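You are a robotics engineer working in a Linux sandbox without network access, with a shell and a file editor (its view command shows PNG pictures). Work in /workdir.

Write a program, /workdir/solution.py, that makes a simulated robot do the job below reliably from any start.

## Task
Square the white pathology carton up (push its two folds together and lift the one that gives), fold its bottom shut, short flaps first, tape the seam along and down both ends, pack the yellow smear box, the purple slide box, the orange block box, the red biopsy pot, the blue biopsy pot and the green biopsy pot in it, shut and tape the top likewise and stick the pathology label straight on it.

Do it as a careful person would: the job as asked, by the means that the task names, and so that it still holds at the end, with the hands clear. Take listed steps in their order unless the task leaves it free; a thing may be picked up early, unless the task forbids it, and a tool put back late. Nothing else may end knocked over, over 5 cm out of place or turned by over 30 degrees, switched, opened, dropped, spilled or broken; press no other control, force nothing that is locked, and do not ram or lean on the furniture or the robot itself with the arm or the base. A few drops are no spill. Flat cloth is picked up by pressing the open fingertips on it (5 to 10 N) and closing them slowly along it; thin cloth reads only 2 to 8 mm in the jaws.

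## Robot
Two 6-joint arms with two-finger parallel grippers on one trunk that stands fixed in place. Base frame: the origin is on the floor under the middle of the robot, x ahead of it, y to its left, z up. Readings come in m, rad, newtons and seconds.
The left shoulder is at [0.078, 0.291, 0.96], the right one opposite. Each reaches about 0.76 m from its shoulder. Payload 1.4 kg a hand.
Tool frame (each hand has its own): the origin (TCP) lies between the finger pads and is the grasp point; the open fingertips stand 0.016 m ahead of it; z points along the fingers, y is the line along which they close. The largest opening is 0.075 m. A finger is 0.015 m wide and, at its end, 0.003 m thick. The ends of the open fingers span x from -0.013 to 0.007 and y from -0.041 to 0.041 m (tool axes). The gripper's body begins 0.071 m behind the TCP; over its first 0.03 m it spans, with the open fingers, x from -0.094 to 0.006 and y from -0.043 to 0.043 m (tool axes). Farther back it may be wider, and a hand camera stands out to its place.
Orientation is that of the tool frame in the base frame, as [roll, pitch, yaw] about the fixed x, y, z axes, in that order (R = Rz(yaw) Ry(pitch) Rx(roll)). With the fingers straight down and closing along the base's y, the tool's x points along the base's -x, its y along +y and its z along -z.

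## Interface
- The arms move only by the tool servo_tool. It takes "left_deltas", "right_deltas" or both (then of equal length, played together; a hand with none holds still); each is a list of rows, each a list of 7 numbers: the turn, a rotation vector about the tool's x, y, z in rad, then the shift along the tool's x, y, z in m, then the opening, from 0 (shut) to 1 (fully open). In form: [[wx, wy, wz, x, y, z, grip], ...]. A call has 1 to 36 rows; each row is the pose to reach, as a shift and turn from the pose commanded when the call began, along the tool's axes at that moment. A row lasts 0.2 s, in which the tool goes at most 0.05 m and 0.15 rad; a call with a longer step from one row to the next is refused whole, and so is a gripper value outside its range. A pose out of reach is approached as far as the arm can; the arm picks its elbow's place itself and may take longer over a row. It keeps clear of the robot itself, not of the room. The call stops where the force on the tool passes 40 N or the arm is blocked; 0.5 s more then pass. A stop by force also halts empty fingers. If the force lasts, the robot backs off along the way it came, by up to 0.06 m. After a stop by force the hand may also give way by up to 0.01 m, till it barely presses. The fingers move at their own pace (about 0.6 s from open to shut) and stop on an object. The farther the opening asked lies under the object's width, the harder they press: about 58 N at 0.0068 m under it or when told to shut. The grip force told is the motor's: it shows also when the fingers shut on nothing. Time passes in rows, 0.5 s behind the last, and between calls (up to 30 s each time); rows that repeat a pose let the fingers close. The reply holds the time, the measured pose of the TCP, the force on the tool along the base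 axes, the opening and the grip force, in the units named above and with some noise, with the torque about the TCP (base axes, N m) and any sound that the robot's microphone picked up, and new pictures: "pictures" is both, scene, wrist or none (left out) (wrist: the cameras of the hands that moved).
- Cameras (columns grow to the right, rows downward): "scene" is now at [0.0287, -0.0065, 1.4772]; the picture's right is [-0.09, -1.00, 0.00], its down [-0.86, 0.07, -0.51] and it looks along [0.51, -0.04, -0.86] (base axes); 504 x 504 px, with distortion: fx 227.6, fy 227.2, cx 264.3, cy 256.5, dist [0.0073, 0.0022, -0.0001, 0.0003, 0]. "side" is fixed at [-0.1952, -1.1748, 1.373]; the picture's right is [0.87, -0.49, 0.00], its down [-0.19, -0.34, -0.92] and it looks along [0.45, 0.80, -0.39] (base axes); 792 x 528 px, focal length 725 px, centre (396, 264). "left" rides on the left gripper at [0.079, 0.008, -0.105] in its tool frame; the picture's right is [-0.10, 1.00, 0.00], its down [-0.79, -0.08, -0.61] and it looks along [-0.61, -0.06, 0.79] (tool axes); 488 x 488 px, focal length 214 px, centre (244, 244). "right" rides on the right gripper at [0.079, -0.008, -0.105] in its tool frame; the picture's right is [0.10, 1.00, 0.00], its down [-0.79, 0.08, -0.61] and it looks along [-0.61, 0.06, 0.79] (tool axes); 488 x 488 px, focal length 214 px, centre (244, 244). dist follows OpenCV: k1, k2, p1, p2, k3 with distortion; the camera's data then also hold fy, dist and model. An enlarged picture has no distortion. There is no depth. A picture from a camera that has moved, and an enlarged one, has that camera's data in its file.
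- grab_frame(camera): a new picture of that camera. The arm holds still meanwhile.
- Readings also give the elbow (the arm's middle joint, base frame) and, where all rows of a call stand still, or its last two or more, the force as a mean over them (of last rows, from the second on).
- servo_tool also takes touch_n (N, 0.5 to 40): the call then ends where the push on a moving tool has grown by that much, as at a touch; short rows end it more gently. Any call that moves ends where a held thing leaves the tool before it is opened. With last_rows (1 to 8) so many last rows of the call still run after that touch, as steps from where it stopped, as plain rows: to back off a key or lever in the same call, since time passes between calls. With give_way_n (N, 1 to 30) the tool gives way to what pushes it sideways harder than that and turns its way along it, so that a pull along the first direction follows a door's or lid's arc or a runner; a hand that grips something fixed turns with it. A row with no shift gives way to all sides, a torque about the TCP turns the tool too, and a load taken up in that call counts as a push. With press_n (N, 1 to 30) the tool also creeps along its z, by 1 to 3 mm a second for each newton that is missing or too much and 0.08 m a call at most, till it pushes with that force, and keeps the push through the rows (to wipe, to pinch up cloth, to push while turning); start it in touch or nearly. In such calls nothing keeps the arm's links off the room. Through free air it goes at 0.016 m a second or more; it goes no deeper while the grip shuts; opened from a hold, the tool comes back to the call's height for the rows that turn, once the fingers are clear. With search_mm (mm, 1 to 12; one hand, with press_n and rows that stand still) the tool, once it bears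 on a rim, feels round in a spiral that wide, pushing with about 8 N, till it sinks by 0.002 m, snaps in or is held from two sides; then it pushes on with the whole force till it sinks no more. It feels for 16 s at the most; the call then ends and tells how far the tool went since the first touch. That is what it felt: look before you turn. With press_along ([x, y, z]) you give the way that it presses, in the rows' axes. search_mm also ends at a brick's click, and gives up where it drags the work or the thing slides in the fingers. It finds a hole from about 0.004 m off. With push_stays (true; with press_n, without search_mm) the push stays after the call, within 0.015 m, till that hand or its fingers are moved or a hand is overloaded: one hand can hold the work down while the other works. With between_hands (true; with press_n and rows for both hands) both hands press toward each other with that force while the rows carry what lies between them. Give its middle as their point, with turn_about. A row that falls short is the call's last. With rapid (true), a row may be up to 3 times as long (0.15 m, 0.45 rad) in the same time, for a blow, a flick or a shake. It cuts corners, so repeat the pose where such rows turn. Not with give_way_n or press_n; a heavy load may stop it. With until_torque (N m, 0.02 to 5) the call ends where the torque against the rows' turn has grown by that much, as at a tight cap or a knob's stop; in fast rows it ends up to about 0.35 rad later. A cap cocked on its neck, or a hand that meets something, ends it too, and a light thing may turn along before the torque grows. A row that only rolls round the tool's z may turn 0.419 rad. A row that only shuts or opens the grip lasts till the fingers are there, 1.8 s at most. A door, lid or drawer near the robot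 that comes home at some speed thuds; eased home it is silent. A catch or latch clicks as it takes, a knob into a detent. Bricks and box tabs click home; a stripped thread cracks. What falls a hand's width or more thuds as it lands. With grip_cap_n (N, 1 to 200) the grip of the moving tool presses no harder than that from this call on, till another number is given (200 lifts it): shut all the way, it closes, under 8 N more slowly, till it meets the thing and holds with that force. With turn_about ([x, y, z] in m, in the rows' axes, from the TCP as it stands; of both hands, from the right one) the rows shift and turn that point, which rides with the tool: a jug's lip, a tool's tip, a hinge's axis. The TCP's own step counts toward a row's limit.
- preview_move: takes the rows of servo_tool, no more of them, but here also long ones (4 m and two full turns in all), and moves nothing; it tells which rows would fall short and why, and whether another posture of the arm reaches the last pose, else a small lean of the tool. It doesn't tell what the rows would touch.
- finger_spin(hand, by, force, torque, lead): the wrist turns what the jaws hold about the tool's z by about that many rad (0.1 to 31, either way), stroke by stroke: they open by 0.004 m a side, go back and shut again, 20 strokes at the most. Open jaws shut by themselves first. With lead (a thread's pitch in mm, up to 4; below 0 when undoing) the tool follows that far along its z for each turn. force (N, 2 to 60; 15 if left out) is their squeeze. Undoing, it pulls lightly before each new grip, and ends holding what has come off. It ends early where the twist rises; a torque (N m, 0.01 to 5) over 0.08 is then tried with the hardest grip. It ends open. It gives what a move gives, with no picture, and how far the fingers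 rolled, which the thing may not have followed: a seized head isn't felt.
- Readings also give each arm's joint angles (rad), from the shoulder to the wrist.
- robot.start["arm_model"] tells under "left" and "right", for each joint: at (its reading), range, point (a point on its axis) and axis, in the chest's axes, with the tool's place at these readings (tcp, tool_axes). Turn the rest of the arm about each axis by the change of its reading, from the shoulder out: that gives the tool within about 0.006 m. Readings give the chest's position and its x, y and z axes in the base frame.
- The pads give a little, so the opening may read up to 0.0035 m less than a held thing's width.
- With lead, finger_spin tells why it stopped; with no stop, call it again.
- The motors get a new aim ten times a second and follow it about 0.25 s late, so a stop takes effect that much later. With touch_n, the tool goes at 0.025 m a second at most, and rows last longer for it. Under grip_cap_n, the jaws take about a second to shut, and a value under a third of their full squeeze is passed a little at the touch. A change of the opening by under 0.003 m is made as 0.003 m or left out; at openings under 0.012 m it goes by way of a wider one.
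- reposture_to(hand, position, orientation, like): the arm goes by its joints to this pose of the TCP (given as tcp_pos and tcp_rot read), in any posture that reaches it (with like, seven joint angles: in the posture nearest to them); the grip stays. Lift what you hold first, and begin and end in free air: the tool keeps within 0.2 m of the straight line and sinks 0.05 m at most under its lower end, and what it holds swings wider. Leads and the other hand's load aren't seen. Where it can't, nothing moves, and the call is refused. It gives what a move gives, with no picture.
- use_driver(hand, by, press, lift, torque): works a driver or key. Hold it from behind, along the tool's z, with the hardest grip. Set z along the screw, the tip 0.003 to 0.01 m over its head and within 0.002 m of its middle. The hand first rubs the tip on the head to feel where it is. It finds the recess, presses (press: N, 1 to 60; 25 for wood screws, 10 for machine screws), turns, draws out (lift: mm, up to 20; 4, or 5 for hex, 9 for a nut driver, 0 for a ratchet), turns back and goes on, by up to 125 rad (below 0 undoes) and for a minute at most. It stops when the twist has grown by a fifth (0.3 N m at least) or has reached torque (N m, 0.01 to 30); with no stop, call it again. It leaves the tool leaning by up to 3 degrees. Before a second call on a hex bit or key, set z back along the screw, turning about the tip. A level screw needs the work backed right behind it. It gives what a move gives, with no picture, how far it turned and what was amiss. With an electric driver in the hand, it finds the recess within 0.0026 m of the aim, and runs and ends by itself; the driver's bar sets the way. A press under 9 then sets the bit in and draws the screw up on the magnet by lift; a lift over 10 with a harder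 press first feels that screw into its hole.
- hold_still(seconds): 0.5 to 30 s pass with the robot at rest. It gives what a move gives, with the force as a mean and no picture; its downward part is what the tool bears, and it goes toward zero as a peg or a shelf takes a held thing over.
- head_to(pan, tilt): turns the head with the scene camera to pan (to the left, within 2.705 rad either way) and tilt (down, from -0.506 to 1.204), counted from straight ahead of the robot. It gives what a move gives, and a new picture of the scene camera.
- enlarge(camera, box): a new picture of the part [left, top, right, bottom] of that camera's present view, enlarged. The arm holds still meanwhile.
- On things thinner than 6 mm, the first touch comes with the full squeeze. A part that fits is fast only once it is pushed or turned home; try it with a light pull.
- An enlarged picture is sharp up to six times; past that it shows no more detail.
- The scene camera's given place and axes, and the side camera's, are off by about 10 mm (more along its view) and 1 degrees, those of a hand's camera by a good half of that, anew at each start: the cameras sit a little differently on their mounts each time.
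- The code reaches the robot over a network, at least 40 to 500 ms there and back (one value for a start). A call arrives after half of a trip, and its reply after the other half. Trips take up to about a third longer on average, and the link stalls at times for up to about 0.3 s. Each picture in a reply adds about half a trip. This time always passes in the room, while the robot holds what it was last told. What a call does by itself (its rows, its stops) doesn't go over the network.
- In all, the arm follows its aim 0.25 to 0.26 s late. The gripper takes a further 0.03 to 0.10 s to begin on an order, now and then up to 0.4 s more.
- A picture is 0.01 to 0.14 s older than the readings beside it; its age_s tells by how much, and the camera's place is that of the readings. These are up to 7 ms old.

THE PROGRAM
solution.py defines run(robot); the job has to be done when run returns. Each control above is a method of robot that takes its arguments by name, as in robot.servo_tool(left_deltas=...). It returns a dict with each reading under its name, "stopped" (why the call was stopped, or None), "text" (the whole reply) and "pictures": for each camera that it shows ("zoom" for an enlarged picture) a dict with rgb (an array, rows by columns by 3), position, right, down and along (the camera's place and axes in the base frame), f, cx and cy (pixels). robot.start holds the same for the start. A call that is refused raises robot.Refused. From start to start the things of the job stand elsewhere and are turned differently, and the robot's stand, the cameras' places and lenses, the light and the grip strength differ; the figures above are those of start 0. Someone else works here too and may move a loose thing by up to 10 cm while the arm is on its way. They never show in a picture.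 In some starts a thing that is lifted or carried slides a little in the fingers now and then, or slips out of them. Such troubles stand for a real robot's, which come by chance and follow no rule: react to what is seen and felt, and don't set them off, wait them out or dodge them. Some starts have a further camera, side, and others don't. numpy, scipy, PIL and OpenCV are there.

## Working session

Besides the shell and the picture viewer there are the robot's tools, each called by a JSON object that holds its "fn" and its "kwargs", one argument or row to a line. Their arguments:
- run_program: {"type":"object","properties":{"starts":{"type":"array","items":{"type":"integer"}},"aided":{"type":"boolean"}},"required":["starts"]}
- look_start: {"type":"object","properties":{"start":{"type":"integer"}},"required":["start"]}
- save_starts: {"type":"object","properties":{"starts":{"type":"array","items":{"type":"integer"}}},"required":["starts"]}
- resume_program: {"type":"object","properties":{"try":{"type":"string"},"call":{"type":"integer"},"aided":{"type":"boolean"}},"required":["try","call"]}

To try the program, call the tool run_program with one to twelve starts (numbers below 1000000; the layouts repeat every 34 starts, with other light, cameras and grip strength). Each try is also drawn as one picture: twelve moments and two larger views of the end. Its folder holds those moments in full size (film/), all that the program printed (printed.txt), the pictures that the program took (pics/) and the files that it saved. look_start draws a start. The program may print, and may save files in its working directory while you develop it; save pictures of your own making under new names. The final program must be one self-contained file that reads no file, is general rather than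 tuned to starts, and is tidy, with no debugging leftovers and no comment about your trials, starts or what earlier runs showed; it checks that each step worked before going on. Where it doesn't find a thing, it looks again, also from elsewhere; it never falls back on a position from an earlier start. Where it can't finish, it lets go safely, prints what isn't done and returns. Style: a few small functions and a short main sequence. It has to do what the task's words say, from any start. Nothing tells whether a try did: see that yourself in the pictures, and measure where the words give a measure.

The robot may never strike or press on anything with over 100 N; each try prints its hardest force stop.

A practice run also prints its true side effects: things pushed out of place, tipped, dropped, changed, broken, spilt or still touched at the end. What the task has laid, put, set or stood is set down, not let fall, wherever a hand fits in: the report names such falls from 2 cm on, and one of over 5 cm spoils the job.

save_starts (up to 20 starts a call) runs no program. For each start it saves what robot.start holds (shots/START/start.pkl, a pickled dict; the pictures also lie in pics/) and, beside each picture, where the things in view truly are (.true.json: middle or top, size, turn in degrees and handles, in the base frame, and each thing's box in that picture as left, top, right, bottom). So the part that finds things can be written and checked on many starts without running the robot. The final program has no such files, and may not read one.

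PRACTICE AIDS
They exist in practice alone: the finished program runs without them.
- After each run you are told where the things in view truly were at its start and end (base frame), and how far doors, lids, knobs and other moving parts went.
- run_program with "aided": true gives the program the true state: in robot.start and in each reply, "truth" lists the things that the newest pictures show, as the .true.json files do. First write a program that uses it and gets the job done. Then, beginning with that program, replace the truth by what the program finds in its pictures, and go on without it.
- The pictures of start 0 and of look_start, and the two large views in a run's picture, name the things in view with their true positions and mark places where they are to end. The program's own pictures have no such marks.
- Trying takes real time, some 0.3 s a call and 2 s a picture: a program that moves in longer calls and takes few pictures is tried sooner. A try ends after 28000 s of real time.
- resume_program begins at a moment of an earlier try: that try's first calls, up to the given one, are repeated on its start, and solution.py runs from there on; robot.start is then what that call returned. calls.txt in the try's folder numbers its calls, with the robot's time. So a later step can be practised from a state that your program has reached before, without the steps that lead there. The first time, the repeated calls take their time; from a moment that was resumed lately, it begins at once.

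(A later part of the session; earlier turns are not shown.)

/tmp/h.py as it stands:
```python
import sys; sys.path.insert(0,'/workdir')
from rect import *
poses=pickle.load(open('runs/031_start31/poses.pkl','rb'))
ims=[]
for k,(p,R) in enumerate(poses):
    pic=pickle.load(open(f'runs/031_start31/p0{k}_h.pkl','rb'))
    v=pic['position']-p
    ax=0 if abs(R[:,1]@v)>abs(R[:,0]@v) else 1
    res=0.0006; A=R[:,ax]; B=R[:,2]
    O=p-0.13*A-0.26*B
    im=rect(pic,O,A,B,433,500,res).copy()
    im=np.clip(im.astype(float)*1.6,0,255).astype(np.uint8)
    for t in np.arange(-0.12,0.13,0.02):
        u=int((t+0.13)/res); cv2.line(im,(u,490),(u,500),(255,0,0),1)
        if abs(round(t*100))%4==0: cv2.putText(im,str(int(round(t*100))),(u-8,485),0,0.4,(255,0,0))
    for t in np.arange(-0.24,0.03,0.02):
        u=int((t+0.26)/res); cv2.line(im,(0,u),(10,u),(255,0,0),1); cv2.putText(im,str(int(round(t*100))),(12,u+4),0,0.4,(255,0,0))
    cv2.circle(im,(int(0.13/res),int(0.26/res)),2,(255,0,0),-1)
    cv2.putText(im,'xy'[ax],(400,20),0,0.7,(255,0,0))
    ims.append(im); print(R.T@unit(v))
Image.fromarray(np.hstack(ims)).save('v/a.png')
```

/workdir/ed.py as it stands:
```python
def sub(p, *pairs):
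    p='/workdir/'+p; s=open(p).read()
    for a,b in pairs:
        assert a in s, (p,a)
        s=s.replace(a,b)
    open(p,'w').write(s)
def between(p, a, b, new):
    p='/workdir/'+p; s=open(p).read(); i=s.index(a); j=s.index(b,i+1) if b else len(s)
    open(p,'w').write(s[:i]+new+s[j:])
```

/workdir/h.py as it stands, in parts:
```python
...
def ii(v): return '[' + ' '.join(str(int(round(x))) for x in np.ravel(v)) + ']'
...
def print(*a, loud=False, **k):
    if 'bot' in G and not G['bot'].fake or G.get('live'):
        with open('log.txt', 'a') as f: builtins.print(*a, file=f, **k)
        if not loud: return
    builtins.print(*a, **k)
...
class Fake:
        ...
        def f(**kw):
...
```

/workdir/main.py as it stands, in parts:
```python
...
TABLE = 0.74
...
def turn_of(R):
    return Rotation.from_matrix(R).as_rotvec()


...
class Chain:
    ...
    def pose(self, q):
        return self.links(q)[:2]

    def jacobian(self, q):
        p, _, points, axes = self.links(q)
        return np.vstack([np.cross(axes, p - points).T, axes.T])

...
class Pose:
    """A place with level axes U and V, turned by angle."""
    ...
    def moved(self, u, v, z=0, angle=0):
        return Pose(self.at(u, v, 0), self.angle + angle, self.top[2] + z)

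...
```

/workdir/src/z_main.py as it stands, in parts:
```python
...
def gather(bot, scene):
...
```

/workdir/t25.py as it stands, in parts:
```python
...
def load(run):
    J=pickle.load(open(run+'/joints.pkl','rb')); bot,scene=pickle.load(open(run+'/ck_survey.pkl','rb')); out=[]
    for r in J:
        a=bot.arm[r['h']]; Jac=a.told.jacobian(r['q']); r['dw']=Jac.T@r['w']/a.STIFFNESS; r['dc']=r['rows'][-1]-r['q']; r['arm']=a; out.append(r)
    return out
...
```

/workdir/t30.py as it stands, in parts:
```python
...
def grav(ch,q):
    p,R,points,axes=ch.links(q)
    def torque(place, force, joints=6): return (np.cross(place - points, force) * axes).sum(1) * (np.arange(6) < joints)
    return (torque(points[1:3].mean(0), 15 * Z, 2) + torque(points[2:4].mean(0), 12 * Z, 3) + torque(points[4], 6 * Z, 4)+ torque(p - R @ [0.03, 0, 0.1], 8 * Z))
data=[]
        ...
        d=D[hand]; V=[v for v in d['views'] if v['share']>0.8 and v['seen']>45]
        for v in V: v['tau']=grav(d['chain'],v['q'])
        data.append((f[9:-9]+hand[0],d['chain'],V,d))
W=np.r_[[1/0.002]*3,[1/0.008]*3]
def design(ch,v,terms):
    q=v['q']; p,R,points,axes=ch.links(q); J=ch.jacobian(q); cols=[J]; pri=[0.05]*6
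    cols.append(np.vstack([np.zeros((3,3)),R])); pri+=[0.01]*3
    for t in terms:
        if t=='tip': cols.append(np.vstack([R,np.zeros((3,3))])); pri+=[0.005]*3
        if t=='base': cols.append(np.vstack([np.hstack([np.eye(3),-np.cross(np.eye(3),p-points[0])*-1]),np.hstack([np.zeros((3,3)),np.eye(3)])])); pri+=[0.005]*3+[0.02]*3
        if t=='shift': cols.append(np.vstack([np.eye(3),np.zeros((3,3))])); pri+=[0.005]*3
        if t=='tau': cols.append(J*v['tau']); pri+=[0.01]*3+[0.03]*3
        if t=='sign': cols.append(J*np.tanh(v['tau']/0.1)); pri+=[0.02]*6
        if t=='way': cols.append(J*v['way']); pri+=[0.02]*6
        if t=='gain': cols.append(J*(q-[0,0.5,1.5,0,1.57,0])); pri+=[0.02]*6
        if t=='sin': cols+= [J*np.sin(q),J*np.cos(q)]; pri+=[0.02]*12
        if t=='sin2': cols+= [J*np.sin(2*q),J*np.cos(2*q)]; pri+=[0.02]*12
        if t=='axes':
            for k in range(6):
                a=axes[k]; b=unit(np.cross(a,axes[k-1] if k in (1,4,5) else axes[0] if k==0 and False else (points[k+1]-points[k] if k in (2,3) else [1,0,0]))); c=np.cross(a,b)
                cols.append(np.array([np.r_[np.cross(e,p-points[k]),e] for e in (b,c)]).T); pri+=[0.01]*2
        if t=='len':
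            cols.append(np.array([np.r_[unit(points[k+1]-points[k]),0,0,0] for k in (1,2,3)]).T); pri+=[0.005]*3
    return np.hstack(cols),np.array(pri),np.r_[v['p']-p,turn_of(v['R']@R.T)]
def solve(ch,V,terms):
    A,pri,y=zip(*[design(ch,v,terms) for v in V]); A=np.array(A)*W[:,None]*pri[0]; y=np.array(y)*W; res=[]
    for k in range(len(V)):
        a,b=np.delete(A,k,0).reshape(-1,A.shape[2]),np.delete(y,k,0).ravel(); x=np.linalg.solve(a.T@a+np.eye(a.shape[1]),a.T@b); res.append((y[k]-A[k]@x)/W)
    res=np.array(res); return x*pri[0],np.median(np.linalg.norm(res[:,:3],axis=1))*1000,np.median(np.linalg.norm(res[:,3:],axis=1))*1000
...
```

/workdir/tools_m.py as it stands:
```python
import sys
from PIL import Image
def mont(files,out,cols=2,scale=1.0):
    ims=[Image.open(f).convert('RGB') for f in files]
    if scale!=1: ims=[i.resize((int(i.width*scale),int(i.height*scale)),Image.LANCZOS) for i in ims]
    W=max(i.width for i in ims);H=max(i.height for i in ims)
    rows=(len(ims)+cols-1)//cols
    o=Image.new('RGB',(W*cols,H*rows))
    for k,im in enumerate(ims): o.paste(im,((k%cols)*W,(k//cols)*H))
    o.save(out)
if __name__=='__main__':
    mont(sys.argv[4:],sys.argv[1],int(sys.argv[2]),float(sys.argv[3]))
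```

```bash
cd /workdir && cat > t31.py <<'E'
from t30 import *
for terms in [('shift','tip'),('shift','len'),('shift','gain'),('shift','tau'),('shift','sign'),('shift','way'),('shift','axes'),('shift','sin'),('shift','tip','axes')]:
    r=np.array([solve(ch,V,terms)[1:] for _,ch,V,_ in data]); print(f'{",".join(terms):18}',r.mean(0).round(1),h.ii(r[:,0]),h.ii(r[:,1]))
for n,ch,V,d in data:
    D=pickle.load(open(f'runs/108_{n[:-1]}/gather.pkl','rb')); C=D['truth']['C']; t=Pose(C['centre'],C['yaw']+90,TABLE).moved(0,-0.075)
    x=solve(ch,V,('shift','tip'))[0]; print(n,h.ii((D['flat'].values-t.values)*[1000,1000,10]),'off',h.ii(np.degrees(x[:6])*10),h.ii(np.degrees(d['offsets'])*10),'shift',h.ii(x[9:12]*1000),'tip',h.ii(x[12:]*1000),'cam',h.ii(d['mount'][:3]*1000))
E
OMP_NUM_THREADS=1 python t31.py; python - <<'E'
import pickle
for n in (0,23):
    s=pickle.load(open(f'/workdir/shots/{n}/start.pkl','rb')); print(s['arm_model']['right'], s['chest position'], s['chest axes'], s['right_tcp_pos'], s['right_joint angles'])
E
```

```text
shift,tip          [2.8 9.7] [3 2 2 2 4 2 4 2 3 3 3 3 3 3 4 2] [10 8 12 5 11 8 12 7 10 8 11 11 12 6 14 8]
shift,len          [2.8 9.7] [3 2 3 2 4 2 4 2 3 3 3 3 3 3 4 2] [10 8 12 5 11 8 12 8 10 8 12 11 12 6 14 8]
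shift,gain         [2.8 9.7] [4 2 3 1 4 2 4 2 3 3 3 3 3 3 4 2] [11 9 14 6 12 6 12 8 9 8 11 10 12 8 14 7]
shift,tau          [2.9 9.5] [4 2 3 1 3 2 4 2 3 3 3 3 4 2 4 2] [10 8 13 5 11 6 11 8 9 7 11 11 10 9 14 9]
shift,sign         [2.9 9.6] [4 2 3 2 3 2 3 3 3 4 3 4 4 3 4 2] [11 8 13 5 11 7 11 8 10 8 11 10 12 7 13 8]
shift,way          [2.9 9.2] [3 2 3 1 4 2 3 3 3 3 3 4 4 3 4 2] [10 9 13 5 12 6 11 8 10 7 10 7 12 7 13 8]
shift,axes         [2.7 9.7] [3 2 3 2 4 2 3 2 2 3 3 3 3 2 3 2] [11 8 13 6 10 8 12 9 9 8 13 10 12 7 12 7]
shift,sin          [2.8 9.8] [3 2 3 2 4 2 4 2 3 3 3 3 4 3 4 2] [9 8 12 6 13 6 13 8 10 8 12 11 13 8 13 7]
shift,tip,axes     [2.6 9.7] [3 2 3 2 3 2 3 2 2 3 3 4 3 2 3 2] [10 8 13 5 9 8 12 9 9 8 13 10 12 7 12 7]
start0l [0 -1 -1] off [-8 -1 8 13 12 14] [-6 2 4 10 3 18] shift [2 -8 -1] tip [0 -1 -3] cam [3 -10 -1]
start0r [0 -1 -1] off [6 -5 5 -4 9 10] [3 -6 8 -6 10 8] shift [1 -3 -1] tip [1 -1 -3] cam [3 5 -10]
start12l [0 1 -1] off [-3 -4 13 -20 18 -4] [5 -13 22 -20 13 4] shift [-6 -6 1] tip [0 0 -3] cam [6 0 1]
start12r [0 1 -1] off [1 -4 9 -14 -7 -16] [-1 -5 10 -12 -7 -18] shift [-1 -2 0] tip [-1 -1 0] cam [3 -1 -8]
start19l [-1 2 -3] off [-1 2 5 -6 28 -39] [8 -2 7 -7 23 -34] shift [-4 -7 0] tip [-1 1 -5] cam [-1 3 3]
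start19r [-1 2 -3] off [4 1 3 30 17 -22] [-7 19 -23 39 18 -32] shift [13 3 -1] tip [-1 -1 2] cam [-4 -3 2]
start2l [0 1 7] off [-7 1 8 -19 2 15] [0 -7 13 -13 -3 20] shift [-10 -3 4] tip [1 0 -2] cam [0 -1 -2]
start2r [0 1 7] off [8 -6 10 -35 7 7] [6 -17 24 -33 4 6] shift [-8 -3 2] tip [-1 0 0] cam [1 -7 -2]
start23l [0 1 2] off [-6 -2 8 8 11 -2] [-1 -1 3 11 7 5] shift [-2 -7 1] tip [0 0 -2] cam [1 2 2]
start23r [0 1 2] off [-6 -2 8 -34 -24 -42] [-9 -30 41 -41 -28 -44] shift [-10 -3 3] tip [1 -1 -7] cam [1 2 -14]
start28l [-2 0 1] off [-3 -3 9 10 14 -20] [3 -2 8 6 7 -12] shift [-1 -8 0] tip [1 1 -2] cam [4 -8 -1]
start28r [-2 0 1] off [6 4 -8 56 31 -19] [-4 28 -35 55 30 -30] shift [14 0 -2] tip [-1 0 3] cam [-8 -1 1]
start5l [-1 -1 1] off [-5 1 2 12 14 -2] [2 -1 3 7 11 5] shift [2 -9 -1] tip [1 0 -3] cam [0 0 -2]
start5r [-1 -1 1] off [0 -1 7 25 -4 -32] [-11 15 -20 37 -4 -40] shift [13 -3 0] tip [-1 -1 0] cam [-1 5 9]
start9l [2 1 -4] off [-9 5 4 33 -17 58] [-23 5 3 32 -24 47] shift [9 6 0] tip [0 -1 -2] cam [0 2 6]
start9r [2 1 -4] off [6 -6 9 -30 19 12] [8 -15 20 -29 16 12] shift [-8 -1 1] tip [-1 0 0] cam [2 -6 -3]
{'at': [0.78924, 0.32079, 0.0, 1.54863, 1.25716, 1.58389, 0.76969], 'range': [[-2.58309, 3.01942], [-1.53589, 2.05949], [0.0, 0.0], [0.03491, 3.05433], [-1.53589, 1.53589], [0.03491, 3.10669], [-2.05949, 2.05949]], 'point': [[0.06, -0.3, -0.0409], [0.0741, -0.2858, 0.0], [0.0741, -0.2858, 0.0], [0.1327, -0.2267, 0.2505], [0.3101, -0.048, 0.2358], [0.3387, -0.0192, 0.1624], [0.3116, -0.0471, 0.1265]], 'axis': [[0.0, 0.0, 1.0], [-0.7099, 0.7044, 0.0], [0.0, 0.0, 0.0], [-0.7099, 0.7044, 0.0], [-0.7099, 0.7044, 0.0], [-0.7043, -0.7098, -0.015], [0.0198, 0.0015, -0.9998]], 'slides': [False, False, False, False, False, False, False], 'tcp': [0.2702, -0.0478, -0.0053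], 'tool_axes': [[-0.9996, -0.0195, -0.0199], [-0.0195, 0.9998, 0.0011], [0.0198, 0.0015, -0.9998]]} [0.0001, -0.0001, 0.96] [[1.0, 0.0, 0.0], [0.0, 1.0, 0.0], [0.0, 0.0, 1.0]] [0.2703, -0.0477, 0.9548] [0.789, 0.321, 0.0, 1.548, 1.257, 1.583, 0.77]
{'at': [0.77388, 0.30124, 0.0, 1.41407, 1.41476, 1.58842, 0.76341], 'range': [[-2.58309, 3.01942], [-1.53589, 2.05949], [0.0, 0.0], [0.03491, 3.05433], [-1.53589, 1.53589], [0.03491, 3.10669], [-2.05949, 2.05949]], 'point': [[0.06, -0.3, -0.0409], [0.0743, -0.286, 0.0], [0.0743, -0.286, 0.0], [0.1303, -0.2313, 0.2521], [0.3099, -0.0558, 0.2762], [0.3388, -0.0276, 0.2027], [0.3112, -0.0554, 0.1669]], 'axis': [[0.0, 0.0, 1.0], [-0.6989, 0.7153, 0.0], [0.0, 0.0, 0.0], [-0.6989, 0.7153, 0.0], [-0.6989, 0.7153, 0.0], [-0.7152, -0.6988, -0.0115], [0.0205, -0.0045, -0.9998]], 'slides': [False, False, False, False, False, False, False], 'tcp': [0.2699, -0.0564, 0.0351], 'tool_axes': [[-0.9997, -0.0103, -0.0204], [-0.0102, 0.9999, -0.0047], [0.0205, -0.0045, -0.9998]]} [0.0, -0.0, 0.9599] [[1.0, 0.0, 0.0], [0.0, 1.0, 0.0], [0.0, 0.0, 1.0]] [0.27, -0.0564, 0.9951] [0.773, 0.302, 0.0, 1.414, 1.415, 1.588, 0.763]
```

```bash
cd /workdir && python - <<'E'
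from ed import *
sub('t30.py',("        if t=='tau':","        if t=='pos': cols.append((J*np.r_[1,1,1,0,0,0][:,None])[:,3:]); pri+=[0.05]*3\n        if t=='tau':"),
 ("    return np.hstack(cols),np.array(pri),np.r_[v['p']-p,turn_of(v['R']@R.T)]","    M=np.eye(6); M[:3,3:]=np.cross(np.eye(3),v['c']-p).T\n    return M@np.hstack(cols),np.array(pri),M@np.r_[v['p']-p,turn_of(v['R']@R.T)]"),
 ("for v in V: v['tau']=grav(d['chain'],v['q'])","c=pickle.load(open(f.replace('free','gather'),'rb'))['flat'].top\n        for v in V: v['tau']=grav(d['chain'],v['q']); v['c']=c"),
 ("W=np.r_[[1/0.002]*3,[1/0.008]*3]","W=np.r_[[1/0.0012]*3,[1/0.007]*3]"),("pri=[0.05]*6","pri=[0.015]*3+[0.05]*3"),("np.zeros((3,3))])); pri+=[0.005]*3\n        if t=='pos'","np.zeros((3,3))])); pri+=[0.01,0.01,0.004]\n        if t=='pos'"))
E
OMP_NUM_THREADS=1 python t30.py pos pos,shift pos,tip shift,tip shift,tip,way shift,tip,sign shift,tip,tau shift,tip,gain shift,tip,len shift,tip,axes shift,tip,sin
```

```text
[('start0l', 22), ('start0r', 24), ('start12l', 24), ('start12r', 24), ('start19l', 23), ('start19r', 23), ('start2l', 24), ('start2r', 24), ('start23l', 24), ('start23r', 23), ('start28l', 23), ('start28r', 24), ('start5l', 23), ('start5r', 23), ('start9l', 23), ('start9r', 24)]
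                   [ 3.9 12.6] [4 2 4 2 3 4 4 4 3 9 3 8 3 4 3 3] [13 10 18 6 15 12 15 10 11 9 15 14 15 13 15 10]
tip                [ 3.1 12.9] [3 2 3 2 3 4 4 3 3 3 3 7 3 3 3 3] [13 8 17 6 14 11 15 10 11 12 14 18 15 13 16 10]
shift              [ 2.5 10.3] [3 2 2 2 3 2 3 2 3 3 2 3 3 2 3 2] [11 10 13 6 12 8 12 9 11 8 13 9 12 8 16 8]
base               [ 2.6 10.3] [3 3 3 2 3 2 3 2 3 4 2 3 3 2 3 2] [12 8 14 6 12 9 12 8 11 8 13 9 12 7 16 8]
tau                [ 2.9 13.1] [3 2 3 1 3 3 3 2 3 4 3 5 3 3 3 2] [13 10 17 5 11 11 16 12 11 14 14 18 16 15 15 12]
sign               [ 3.6 13.1] [3 2 3 2 3 4 4 3 3 7 3 7 3 4 3 3] [13 9 17 5 12 12 16 11 11 13 15 16 15 14 17 11]
way                [ 3.5 12.6] [3 3 4 1 3 4 4 3 3 8 3 6 3 4 3 3] [13 9 16 5 14 12 16 11 11 10 13 13 17 14 17 11]
gain               [ 2.6 13.3] [3 2 3 2 3 2 3 2 3 2 2 4 3 3 4 2] [13 10 18 6 14 10 15 11 12 14 14 19 17 14 16 10]
sin                [ 2.6 13.2] [3 2 2 2 3 2 3 2 3 2 2 4 2 3 4 2] [12 9 17 6 15 10 14 11 11 14 15 18 18 16 15 10]
sin2               [ 2.6 12.6] [3 2 3 2 3 2 3 2 2 3 2 4 3 3 3 2] [10 9 14 7 14 10 14 11 11 12 13 18 16 17 15 10]
axes               [ 3.7 11.5] [3 2 4 2 3 4 4 4 3 7 3 8 3 4 3 3] [11 10 14 5 11 11 12 9 11 12 13 15 13 12 15 9]
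len                [ 3.1 12.1] [3 2 3 2 3 3 3 3 3 6 2 5 2 3 3 3] [12 10 17 6 14 10 15 9 12 8 16 13 16 12 16 10]
pos                [ 4.  11.5] [3 3 4 2 3 5 4 4 3 9 3 8 3 4 3 3] [11 10 18 6 13 10 13 8 11 10 14 14 14 10 16 8]
pos,shift          [ 2.6 10.1] [3 3 2 2 3 2 3 2 3 4 3 3 3 2 3 2] [12 9 14 6 11 8 12 7 11 7 13 11 12 7 16 7]
pos,tip            [ 3.1 11.3] [3 2 2 2 3 4 4 3 3 3 3 6 3 3 3 3] [12 9 17 6 13 10 14 7 11 8 14 13 14 10 16 7]
shift,tip          [ 2.5 10.2] [3 2 3 2 3 2 3 2 3 2 3 3 3 3 3 2] [11 8 13 5 13 8 12 8 10 9 13 11 11 7 15 8]
shift,tip,way      [2.3 9.7] [3 2 3 1 3 1 3 2 2 2 2 3 2 3 3 2] [11 8 14 5 14 6 11 8 11 7 11 8 12 7 15 8]
shift,tip,sign     [2.4 9.9] [3 2 3 2 3 2 3 2 3 2 2 4 3 2 3 2] [11 8 13 5 11 7 11 7 11 9 12 10 12 7 14 8]
shift,tip,tau      [ 2.4 10.3] [3 2 3 2 3 2 3 2 3 2 3 3 3 3 3 2] [12 8 13 5 11 7 12 9 11 8 13 10 13 8 15 9]
shift,tip,gain     [ 2.5 10.3] [3 2 3 2 3 2 3 2 3 2 3 3 3 3 3 2] [13 8 15 6 12 7 13 9 11 8 13 9 12 7 16 7]
shift,tip,len      [ 2.4 10.1] [3 2 3 2 3 2 3 2 3 2 2 3 3 2 3 2] [11 8 13 5 11 8 12 8 10 9 13 11 11 7 15 8]
shift,tip,axes     [2.4 9.8] [3 2 2 2 3 2 3 2 3 2 2 3 2 2 3 2] [10 9 12 5 9 9 12 9 10 8 12 11 12 7 13 8]
shift,tip,sin      [ 2.4 10.5] [3 2 2 2 3 2 3 2 3 2 2 3 2 2 3 2] [11 8 14 6 13 6 14 9 11 8 14 10 13 9 15 7]
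```

```bash
cd /workdir && cat > t31.py <<'E'
from t30 import *
XS=[]
for n,ch,V,d in data:
    x=solve(ch,V,('shift',))[0]; q0=ch.zero; XS.append(x)
    print(n,'off',h.ii(np.degrees(x[:6])*10),'shift',h.ii(x[9:12]*1000),'err at start',h.ii((ch.jacobian(q0)[:3]@x[:6]+x[9:12])*1000),h.ii(q0*100))
XS=np.array(XS)
for k in (0,1):
    ch=data[k][1]
    def res(q): return np.concatenate([ch.jacobian(q)[:3]@x[:6]+x[9:12] for x in XS[k::2]])
    r=least_squares(res,ch.zero); print(h.ii(r.x*100),h.ii(ch.pose(r.x)[0]*1000),h.ii(r.fun*1000))
E
OMP_NUM_THREADS=1 python t31.py
```

```text
start0l off [-12 0 8 13 7 19] shift [-1 -8 1] err at start [-5 0 -1] [44 9 163 141 158 43]
start0r off [6 -5 5 -6 9 8] shift [-1 -4 1] err at start [-1 -3 1] [79 32 155 126 158 77]
start12l off [-5 -3 14 -22 14 1] shift [-7 -4 5] err at start [-4 2 -1] [-11 -23 197 139 158 -13]
start12r off [-1 -3 9 -15 -8 -25] shift [-1 -1 1] err at start [-1 0 -1] [89 51 128 134 155 86]
start19l off [-2 4 -1 -1 24 -38] shift [-5 -5 3] err at start [-12 3 2] [-109 36 149 127 158 -107]
start19r off [2 -2 8 29 16 -27] shift [15 5 -3] err at start [8 -11 -5] [95 62 109 141 158 92]
start2l off [-9 4 6 -21 -2 16] shift [-11 -1 6] err at start [-5 0 0] [8 17 174 121 158 8]
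start2r off [6 -3 8 -34 6 5] shift [-8 -2 2] err at start [-2 7 -1] [84 42 141 130 158 82]
start23l off [-7 -1 6 9 8 -3] shift [-4 -5 2] err at start [-13 -5 1] [-76 40 144 128 158 -75]
start23r off [-9 1 5 -35 -25 -48] shift [-15 -4 8] err at start [-7 3 5] [77 30 141 141 159 76]
start28l off [-5 -4 12 9 10 -26] shift [-1 -7 1] err at start [-10 -9 -1] [-89 7 179 129 158 -88]
start28r off [7 -1 0 54 31 -21] shift [19 2 -4] err at start [7 -20 -3] [84 42 140 130 156 82]
start5l off [-8 0 4 10 11 1] shift [0 -8 2] err at start [-10 -10 1] [-108 34 152 126 158 -107]
start5r off [-1 -3 11 24 -5 -41] shift [14 -2 0] err at start [5 -15 -2] [87 48 132 132 155 85]
start9l off [-12 5 4 32 -22 62] shift [8 7 1] err at start [-1 -10 -2] [-83 4 162 148 157 -81]
start9r off [3 -5 9 -30 17 8] shift [-7 1 2] err at start [1 6 -1] [86 45 137 131 155 84]
[35 52 30 222 132 56] [296 145 1170] [-2 -1 -1 2 -1 1 0 4 -3 0 -3 3 -5 1 0 -4 1 -1 0 -1 0 -1 5 3]
[5 101 149 91 135 -188] [446 -287 702] [0 -3 3 2 1 -1 0 2 -1 2 0 -1 -1 -1 2 -2 -3 2 1 -1 0 1 -2 0]
```

```bash
cd /workdir && for s in 19 33; do echo "=== $s"; tail -n 16 runs/107_start$s/log.txt | cut -c1-220; grep -E " longs " runs/107_start$s/trace.txt | tail -n 22 | head -17 | cut -c1-150; done; grep -n -i -B1 -A3 "left the tool" runs/107_start19/calls.txt | cut -c1-250 | head
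```

```text
=== 19

== gunturn 355
   way 7 left [1, 1, 48]
   NOTE 395 longs ['stopped in row 6 (left hand): the held thing left the tool; the commanded pose is now the measured one']
   RETRY 395 longs fold_lon:1390 fold_lon:1379 stopped in row 6 (left hand): the held thing left the tool; 
   fit 70 carton2 0.18/410 [512 10 49 -5 -8 4 1 75] lbf=88 ltf=0 lw=92
   fit 71 carton2 0.50/408 [647 12 80 -1 -6 77 -6 57] lbf=88 ltf=0 lw=92
   fit 72 carton2 0.46/412 [650 9 79 -3 -8 78 -3 57] lbf=88 ltf=0 lw=92
   fit 73 carton2 0.48/413 [650 9 79 -3 -8 78 -3 57] lbf=88 ltf=0 lw=92
   RETRY 416 longs fold_lon:1387 shift_bo:1349 find_box:948 locate:908 the carton is not seen
   fit 74 carton2 0.22/407 [513 10 49 -4 -8 5 6 72] lbf=88 ltf=0 lw=92
   fit 75 carton2 0.46/409 [649 6 81 2 -12 82 -2 57] lbf=88 ltf=0 lw=92
   fit 76 carton2 0.55/345 [505 104 21 -4 -4 87 0 72] lbf=88 ltf=0 lw=92
   fit 77 carton2 0.47/412 [650 10 79 -3 -10 78 -3 57] lbf=88 ltf=0 lw=92
   RETRY 431 longs fold_lon:1387 shift_bo:1349 find_box:948 locate:908 the carton is not seen
FAIL longs persist:1858 fold_lon:1387 shift_bo:1349 find_box:948 locate:908 the carton is not seen call 431
382 longs pinch:1318 l[428 134 987]e[1 -1 -2]F[0 0 0]w38 q[29 -22 232 -2 124 -10][0 1 -1 1 0 0] 
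383 longs pinch:1318 l[427 134 987]e[0 -1 -2]F[0 0 0]w38 q[29 -23 233 -3 124 -8][0 1 0 0 0 1] 
384 longs pinch:1318 l[427 135 990]e[0 0 1]F[0 0 0]w38 q[29 -23 233 -2 124 -10][0 0 0 0 0 -1] 
385 longs pinch:1319 l[469 108 963]e[-1 5 1]F[0 0 0]w38 q[33 0 224 -18 128 -7][-1 -1 1 0 0 0] 
386 longs pinch:1320 l[471 107 966]e[1 4 4]F[0 0 0]w3 q[33 0 223 -18 129 -6][-1 -1 0 0 0 1] 
387 longs fold_lon:1372 r[484 -94 1057]e[-2 -75 40]F[0 0 0]w75 q[40 43 98 113 131 -27][-13 -10 -3 16 1 1] 
388 longs fold_lon:1372 r[483 -18 1017]e[-3 1 0]F[0 0 0]w75 q[55 52 102 97 132 -27][1 -1 1 0 1 1] 
389 longs fold_lon:1373 r[483 -18 939]e[-4 1 -13]F[0 0 0]w75 q[55 52 133 70 131 -27][1 2 0 1 1 1] 
390 longs fold_lon:1374 r[486 -17 953]e[-1 2 1]F[0 0 0]w75 q[54 49 133 69 130 -28][0 0 0 0 0 0] 
391 longs fold_lon:1374 r[487 -19 953]e[0 1 1]F[0 0 0]w75 q[54 49 133 69 130 -29][0 0 0 0 0 -1] 
392 longs fold_lon:1375 r[489 -19 912]e[2 0 13]F[0 0 0]w75 q[54 50 149 50 131 -29][0 -2 -1 1 0 -1] 
393 longs fold_lon:1376 l[458 88 965]e[6 10 16]F[0 0 -4]w12 q[69 6 239 -54 196 -53][-3 -4 0 -2 1 9] 
394 longs fold_lon:1378 r[507 -99 1063]e[1 -5 16]F[0 0 0]w75 q[35 50 87 115 120 -44][-2 -3 -1 0 -1 -1] 
395 longs fold_lon:1379 l[448 73 938]e[4 6 16]F[0 0 -6]w3 q[81 24 244 -79 214 -91][-6 -18 -2 24 -10 41] 
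396 longs withdraw:1845 l[448 72 939]e[0 0 1]F[0 0 0]w3 q[81 24 244 -80 213 -91][0 0 0 0 0 0] r[506 -98 1063]e[0 0 0]F[0 0 0]w75 q[35 50 87 115 119 -4
397 longs withdraw:1850 l[448 72 939]e[0 0 1]F[0 0 0]w22 q[81 24 244 -80 214 -91][0 0 0 -1 0 0] 
398 longs withdraw:1851 l[410 79 961]e[1 -1 -7]F[0 0 0]w22 q[89 5 251 -62 220 -87][0 1 0 1 -1 0] 
=== 33
   way 7 left [1, 1, 48]
   NOTE 391 longs ['stopped in row 28 (left hand): the held thing left the tool; the commanded pose is now the measured one']
   RETRY 391 longs fold_lon:1390 fold_lon:1379 stopped in row 28 (left hand): the held thing left the tool;
   NOTE 396 longs ['left hand out of reach, approached as far as the arm can: row 3 (row 3: joint 4 at its end (1 is at the shoulder); short by 0.01 m and 0.052 rad)']
   fit 55 carton2 0.21/425 [548 14 69 -3 24 80 2 0] 
   fit 56 carton2 0.38/412 [628 138 93 -1 3 77 1 88] 
   fit 57 carton2 0.34/344 [556 -17 96 -4 1 78 85 48] 
   fit 58 carton2 0.46/380 [628 138 93 -2 36 79 1 30] 
   RETRY 412 longs fold_lon:1387 shift_bo:1349 find_box:948 locate:908 the carton is not seen
   NOTE 413 longs ['left hand out of reach, approached as far as the arm can: row 1 (row 1: joint 4 at its end (1 is at the shoulder); short by 0.035 m and 0.035 rad)']
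   fit 59 carton2 0.22/422 [550 14 68 -6 25 75 2 -3] bbf=37 bw=88 lbf=88 lw=92
   fit 60 carton2 0.39/407 [628 138 93 -1 3 75 1 89] bbf=37 bw=88 lbf=88 lw=92
   fit 61 carton2 0.43/391 [630 140 93 -2 6 84 -1 90] bbf=37 bw=88 lbf=88 lw=92
   fit 62 carton2 0.39/412 [629 137 93 -2 1 84 1 89] bbf=37 bw=88 lbf=88 lw=92
   RETRY 428 longs fold_lon:1387 shift_bo:1349 find_box:948 locate:908 the carton is not seen
FAIL longs persist:1858 fold_lon:1387 shift_bo:1349 find_box:948 locate:908 the carton is not seen call 428
379 longs pinch:1318 l[443 136 990]e[0 -1 1]F[0 0 0]w38 q[28 -17 230 -5 127 -13][0 0 0 -1 0 -1] 
380 longs pinch:1318 l[442 137 989]e[-1 0 0]F[0 0 0]w38 q[28 -17 229 -4 127 -11][0 0 0 0 0 1] 
381 longs pinch:1319 l[486 106 963]e[-1 1 1]F[0 0 0]w38 q[33 7 219 -18 132 -9][0 0 0 1 0 1] 
382 longs pinch:1320 l[488 105 966]e[2 0 4]F[0 0 0]w3 q[33 7 218 -18 132 -8][0 0 -1 0 1 2] 
383 longs fold_lon:1372 r[496 -94 1063]e[-9 -77 46]F[0 0 0]w75 q[39 51 84 121 132 -38][-13 -13 1 14 1 1] 
384 longs fold_lon:1372 r[500 -18 1025]e[-6 -1 8]F[0 0 0]w75 q[52 62 84 107 132 -39][1 -3 2 1 1 0] 
385 longs fold_lon:1373 r[502 -18 945]e[-4 -1 -7]F[0 0 0]w75 q[52 59 119 78 133 -39][1 1 0 1 2 0] 
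386 longs fold_lon:1374 r[504 -15 950]e[-2 2 -2]F[0 0 0]w75 q[51 59 119 77 129 -40][0 0 0 0 -1 -1] 
387 longs fold_lon:1374 r[507 -16 955]e[2 0 3]F[0 0 0]w75 q[51 58 119 76 131 -38][0 -1 0 -1 1 1] 
388 longs fold_lon:1375 r[510 -14 922]e[5 2 23]F[0 0 0]w74 q[51 57 135 57 131 -37][0 -3 -2 1 0 2] 
389 longs fold_lon:1376 l[478 92 969]e[10 13 21]F[0 0 -4]w16 q[67 12 233 -53 201 -57][-3 -3 -1 -2 4 10] 
390 longs fold_lon:1378 r[527 -93 1065]e[0 -3 18]F[0 0 0]w75 q[34 64 65 125 121 -53][-1 -5 4 -4 -1 0] 
391 longs fold_lon:1379 l[459 64 925]e[-2 -5 3]F[0 0 -6]w5 q[84 46 241 -104 224 -134][1 0 0 -2 -1 2] 
392 longs withdraw:1845 l[459 63 928]e[0 -1 3]F[0 0 0]w5 q[84 46 241 -106 224 -133][0 0 0 -1 0 1] r[527 -93 1066]e[0 0 0]F[0 0 0]w75 q[34 64 65 125 12
393 longs withdraw:1850 l[459 63 928]e[0 -1 3]F[0 0 0]w23 q[84 46 241 -106 225 -134][0 0 0 -2 0 0] 
394 longs withdraw:1851 l[421 71 946]e[1 2 -6]F[0 0 0]w23 q[92 28 252 -93 232 -130][0 1 0 1 0 1] 
395 longs withdraw:1852 l[356 543 1106]e[102 -33 120]F[0 0 0]w23 q[-57 11 126 119 178 -21][40 -6 -30 2 22 -24] 
```

```bash
cd /workdir && python tools_m.py v/a.png 4 0.8 runs/107_start19/p070*.png runs/107_start19/p071*.png runs/107_start19/p076*.png runs/107_start19/film/11*.png runs/107_start33/p055*.png runs/107_start33/p056*.png runs/107_start33/p057*.png runs/107_start33/film/11*.png; ls runs/107_start19/pics | tail -n 30 | tr '\n' ' '
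```

```text
438_zoom.json 438_zoom.png 440_scene.json 440_scene.png 441_zoom.json 441_zoom.png 442_scene.json 442_scene.png 443_zoom.json 443_zoom.png 444_scene.json 444_scene.png 445_zoom.json 445_zoom.png 446_scene.json 446_scene.png 447_zoom.json 447_zoom.png 448_scene.json 448_scene.png 449_zoom.json 449_zoom.png 450_scene.json 450_scene.png 451_zoom.json 451_zoom.png 452_scene.json 452_scene.png 453_zoom.json 453_zoom.png 
```

View /workdir/v/a.png

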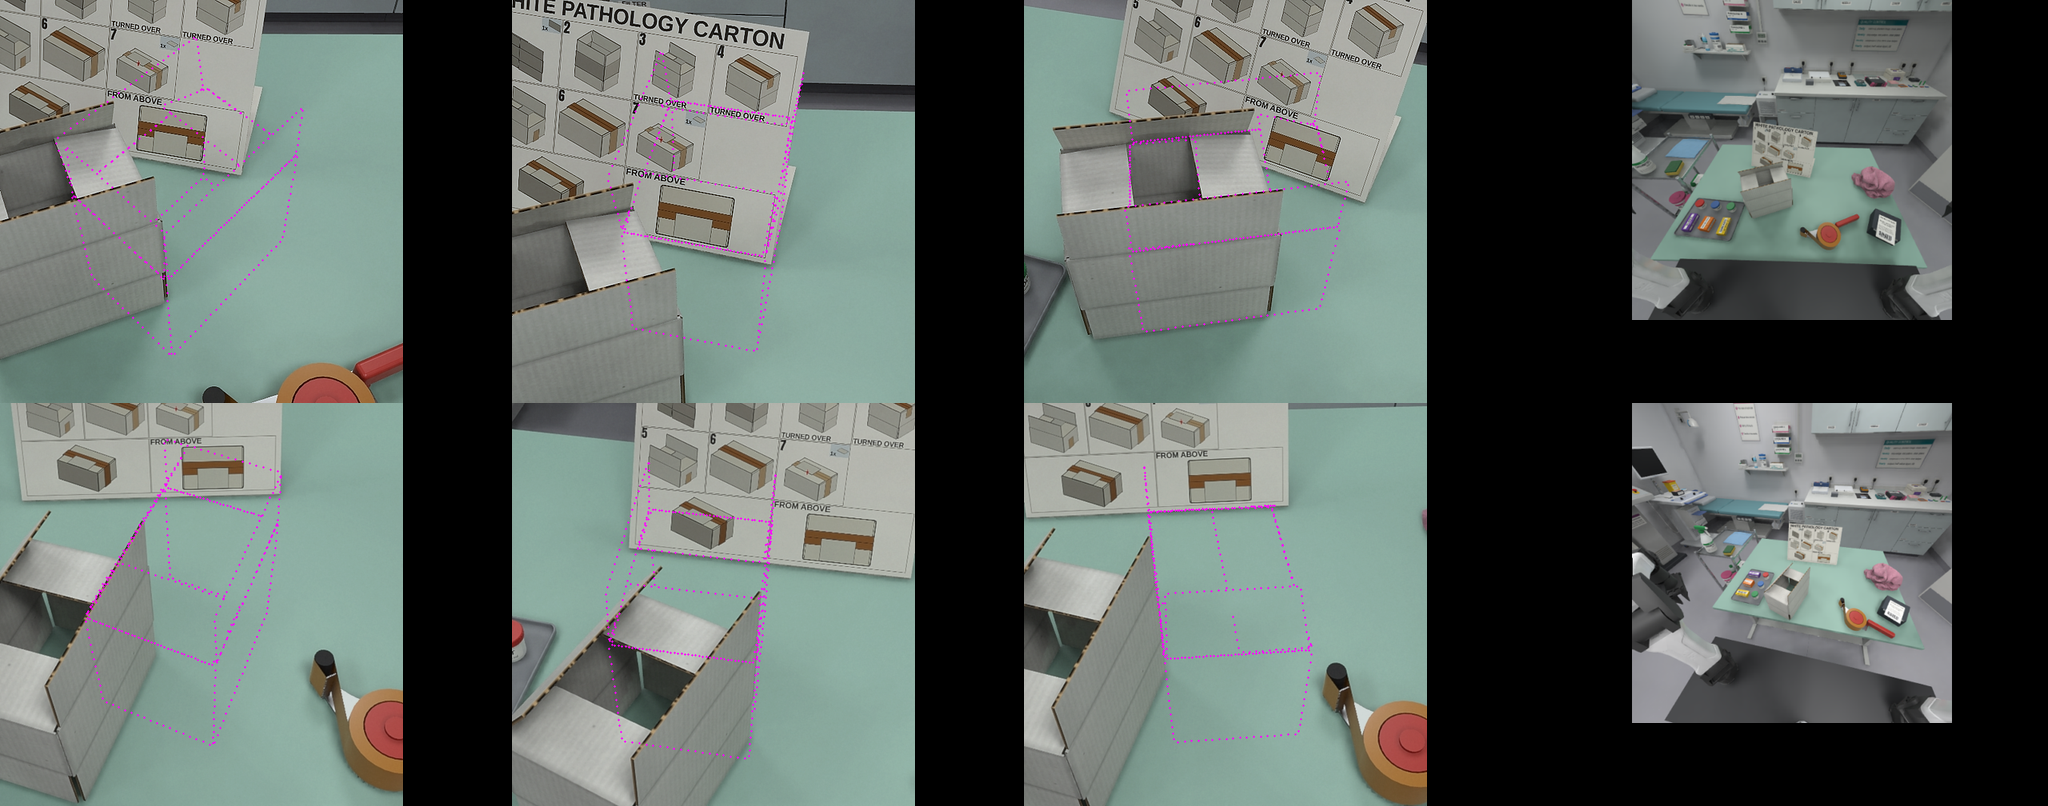

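```bash
cd /workdir && grep -E "^4(5[2-9]|6[0-1]) " runs/107_start0/trace.txt | cut -c1-220; ls runs/107_start0 | grep -v -E "^p[0-9]|^ck" | tr '\n' ' '; grep -E "^(45[4-8])" runs/107_start0/calls.txt | cut -c1-120; tail -n 8 runs/107_start0/trace.txt | cut -c1-200; grep -n "fit_carton2\|fit carton" runs/107_start26/log.txt | tail -3; tail -n 6 runs/107_start26/log.txt | cut -c1-250
```

```text
452 tape roll_alo:1597 r[473 -5 930]e[-3 -1 -1]F[0 0 -8]w22 q[40 17 189 -46 105 -2][0 0 0 2 0 0] rip
453 tape roll_alo:1597 r[458 12 929]e[-3 4 -1]F[0 0 -8]w22 q[61 5 203 -51 125 -28][1 0 1 -2 0 1] rip
454 tape roll_alo:1597 r[445 20 929]e[1 -1 -1]F[0 0 -8]w22 q[81 2 210 -54 146 -52][0 0 0 0 1 0] rip
455 tape roll_alo:1597 r[429 28 927]e[-1 -4 -2]F[0 0 -8]w22 q[97 3 216 -61 162 -68][0 -1 1 1 0 0] rip
456 tape tape:1644 r[414 34 931]e[12 -20 10]F[0 0 0]w22 q[113 12 212 -65 188 -82][-2 -1 1 -4 9 -1] 
457 tape tape:1645 r[406 57 899]e[2 4 4]F[0 0 0]w22 q[125 32 213 -75 189 -107][0 0 -1 -1 -1 -1] 
458 tape tape:1645 r[408 52 901]e[4 -1 7]F[0 -1 -1]w22 q[125 32 213 -76 191 -108][0 0 0 -2 1 -2] 
459 tape tape:1645 r[406 50 895]e[2 -3 0]F[-1 -1 -2]w22 q[125 32 214 -76 191 -107][0 1 1 -2 1 -1] 
460 tape tape:1649 l[506 56 912]e[-1 4 -8]F[-3 2 -18]w0 q[22 75 127 67 58 -22][-1 2 1 0 -2 -1] 
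461 tape roll_alo:1597 r[408 47 895]e[4 -6 0]F[2 -1 -2]w22 q[125 32 214 -76 191 -107][-1 1 1 -1 1 -1] 
calls.txt film film.png joints.pkl log.txt pics printed.txt solution.py trace.txt 454 785.9 s servo_tool
455 787.3 s servo_tool
456 790.0 s servo_tool
457 791.8 s servo_tool
458 792.8 s servo_tool
597 pack take_ite:1699 l[457 382 811]e[-6 0 -10]F[0 0 0]w68 q[-22 34 222 -8 146 -14][0 2 1 1 0 0] 
598 pack take_ite:1699 l[465 383 822]e[1 0 2]F[0 0 0]w68 q[-22 32 222 -9 147 -15][0 0 0 -1 1 0] 
599 pack take_ite:1699 l[463 383 821]e[-1 1 0]F[0 0 0]w68 q[-22 32 222 -9 146 -15][0 0 0 0 0 0] 
600 pack take_ite:1701 l[466 383 777]e[2 0 6]F[0 0 0]w68 q[-22 46 226 -29 145 -15][0 -2 0 0 -1 0] 
601 pack take_ite:1702 l[466 382 773]e[2 -1 3]F[0 0 0]w68 q[-22 48 226 -29 146 -13][0 0 0 0 0 1] 
602 pack take_ite:1702 l[465 385 772]e[1 2 1]F[0 0 0]w68 q[-22 48 226 -29 146 -15][0 0 0 0 0 -1] 
603 pack take_ite:1703 l[463 385 770]e[-1 2 -1]F[0 0 0]w46 q[-22 48 225 -27 147 -16][0 0 -1 1 1 -1] 
605 pack take_ite:1709 l[467 385 831]e[3 3 0]F[0 0 0]w29 q[-22 31 219 -5 147 -16][0 1 -1 0 0 -1] 
   a6 F8 slip1 z7 =2   a7 F10 slip-0 z9 =2   a8 F11 slip-0 z12 =6   a9 F13 slip0 z15 =7   a10 F15 slip-0 z16 =8   a11 F16 slip0 z18 =8   a16 F16 slip-2 z28 =12   a22 F15 slip-2 z43 =18   a29 F12 slip-3 z58 =25   a37 F9 slip-5 z72 =31   a46 F8 slip-2 
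   25 overfolded  bbf=0 btf=0 bw=45 fbf=0 lw=135 rbf=-0 rtf=-0 rw=135 l[1 -2 -3] r[-6 -14 17]
   26 left  bbf=0 lbf=0 lw=92 l[0 -2 -4] r[4 1 -7]

== square 183
FAIL stand stand_up:1240 approach:1101 the right hand cannot reach [0.274 0.169 0.9  ] call 185
```

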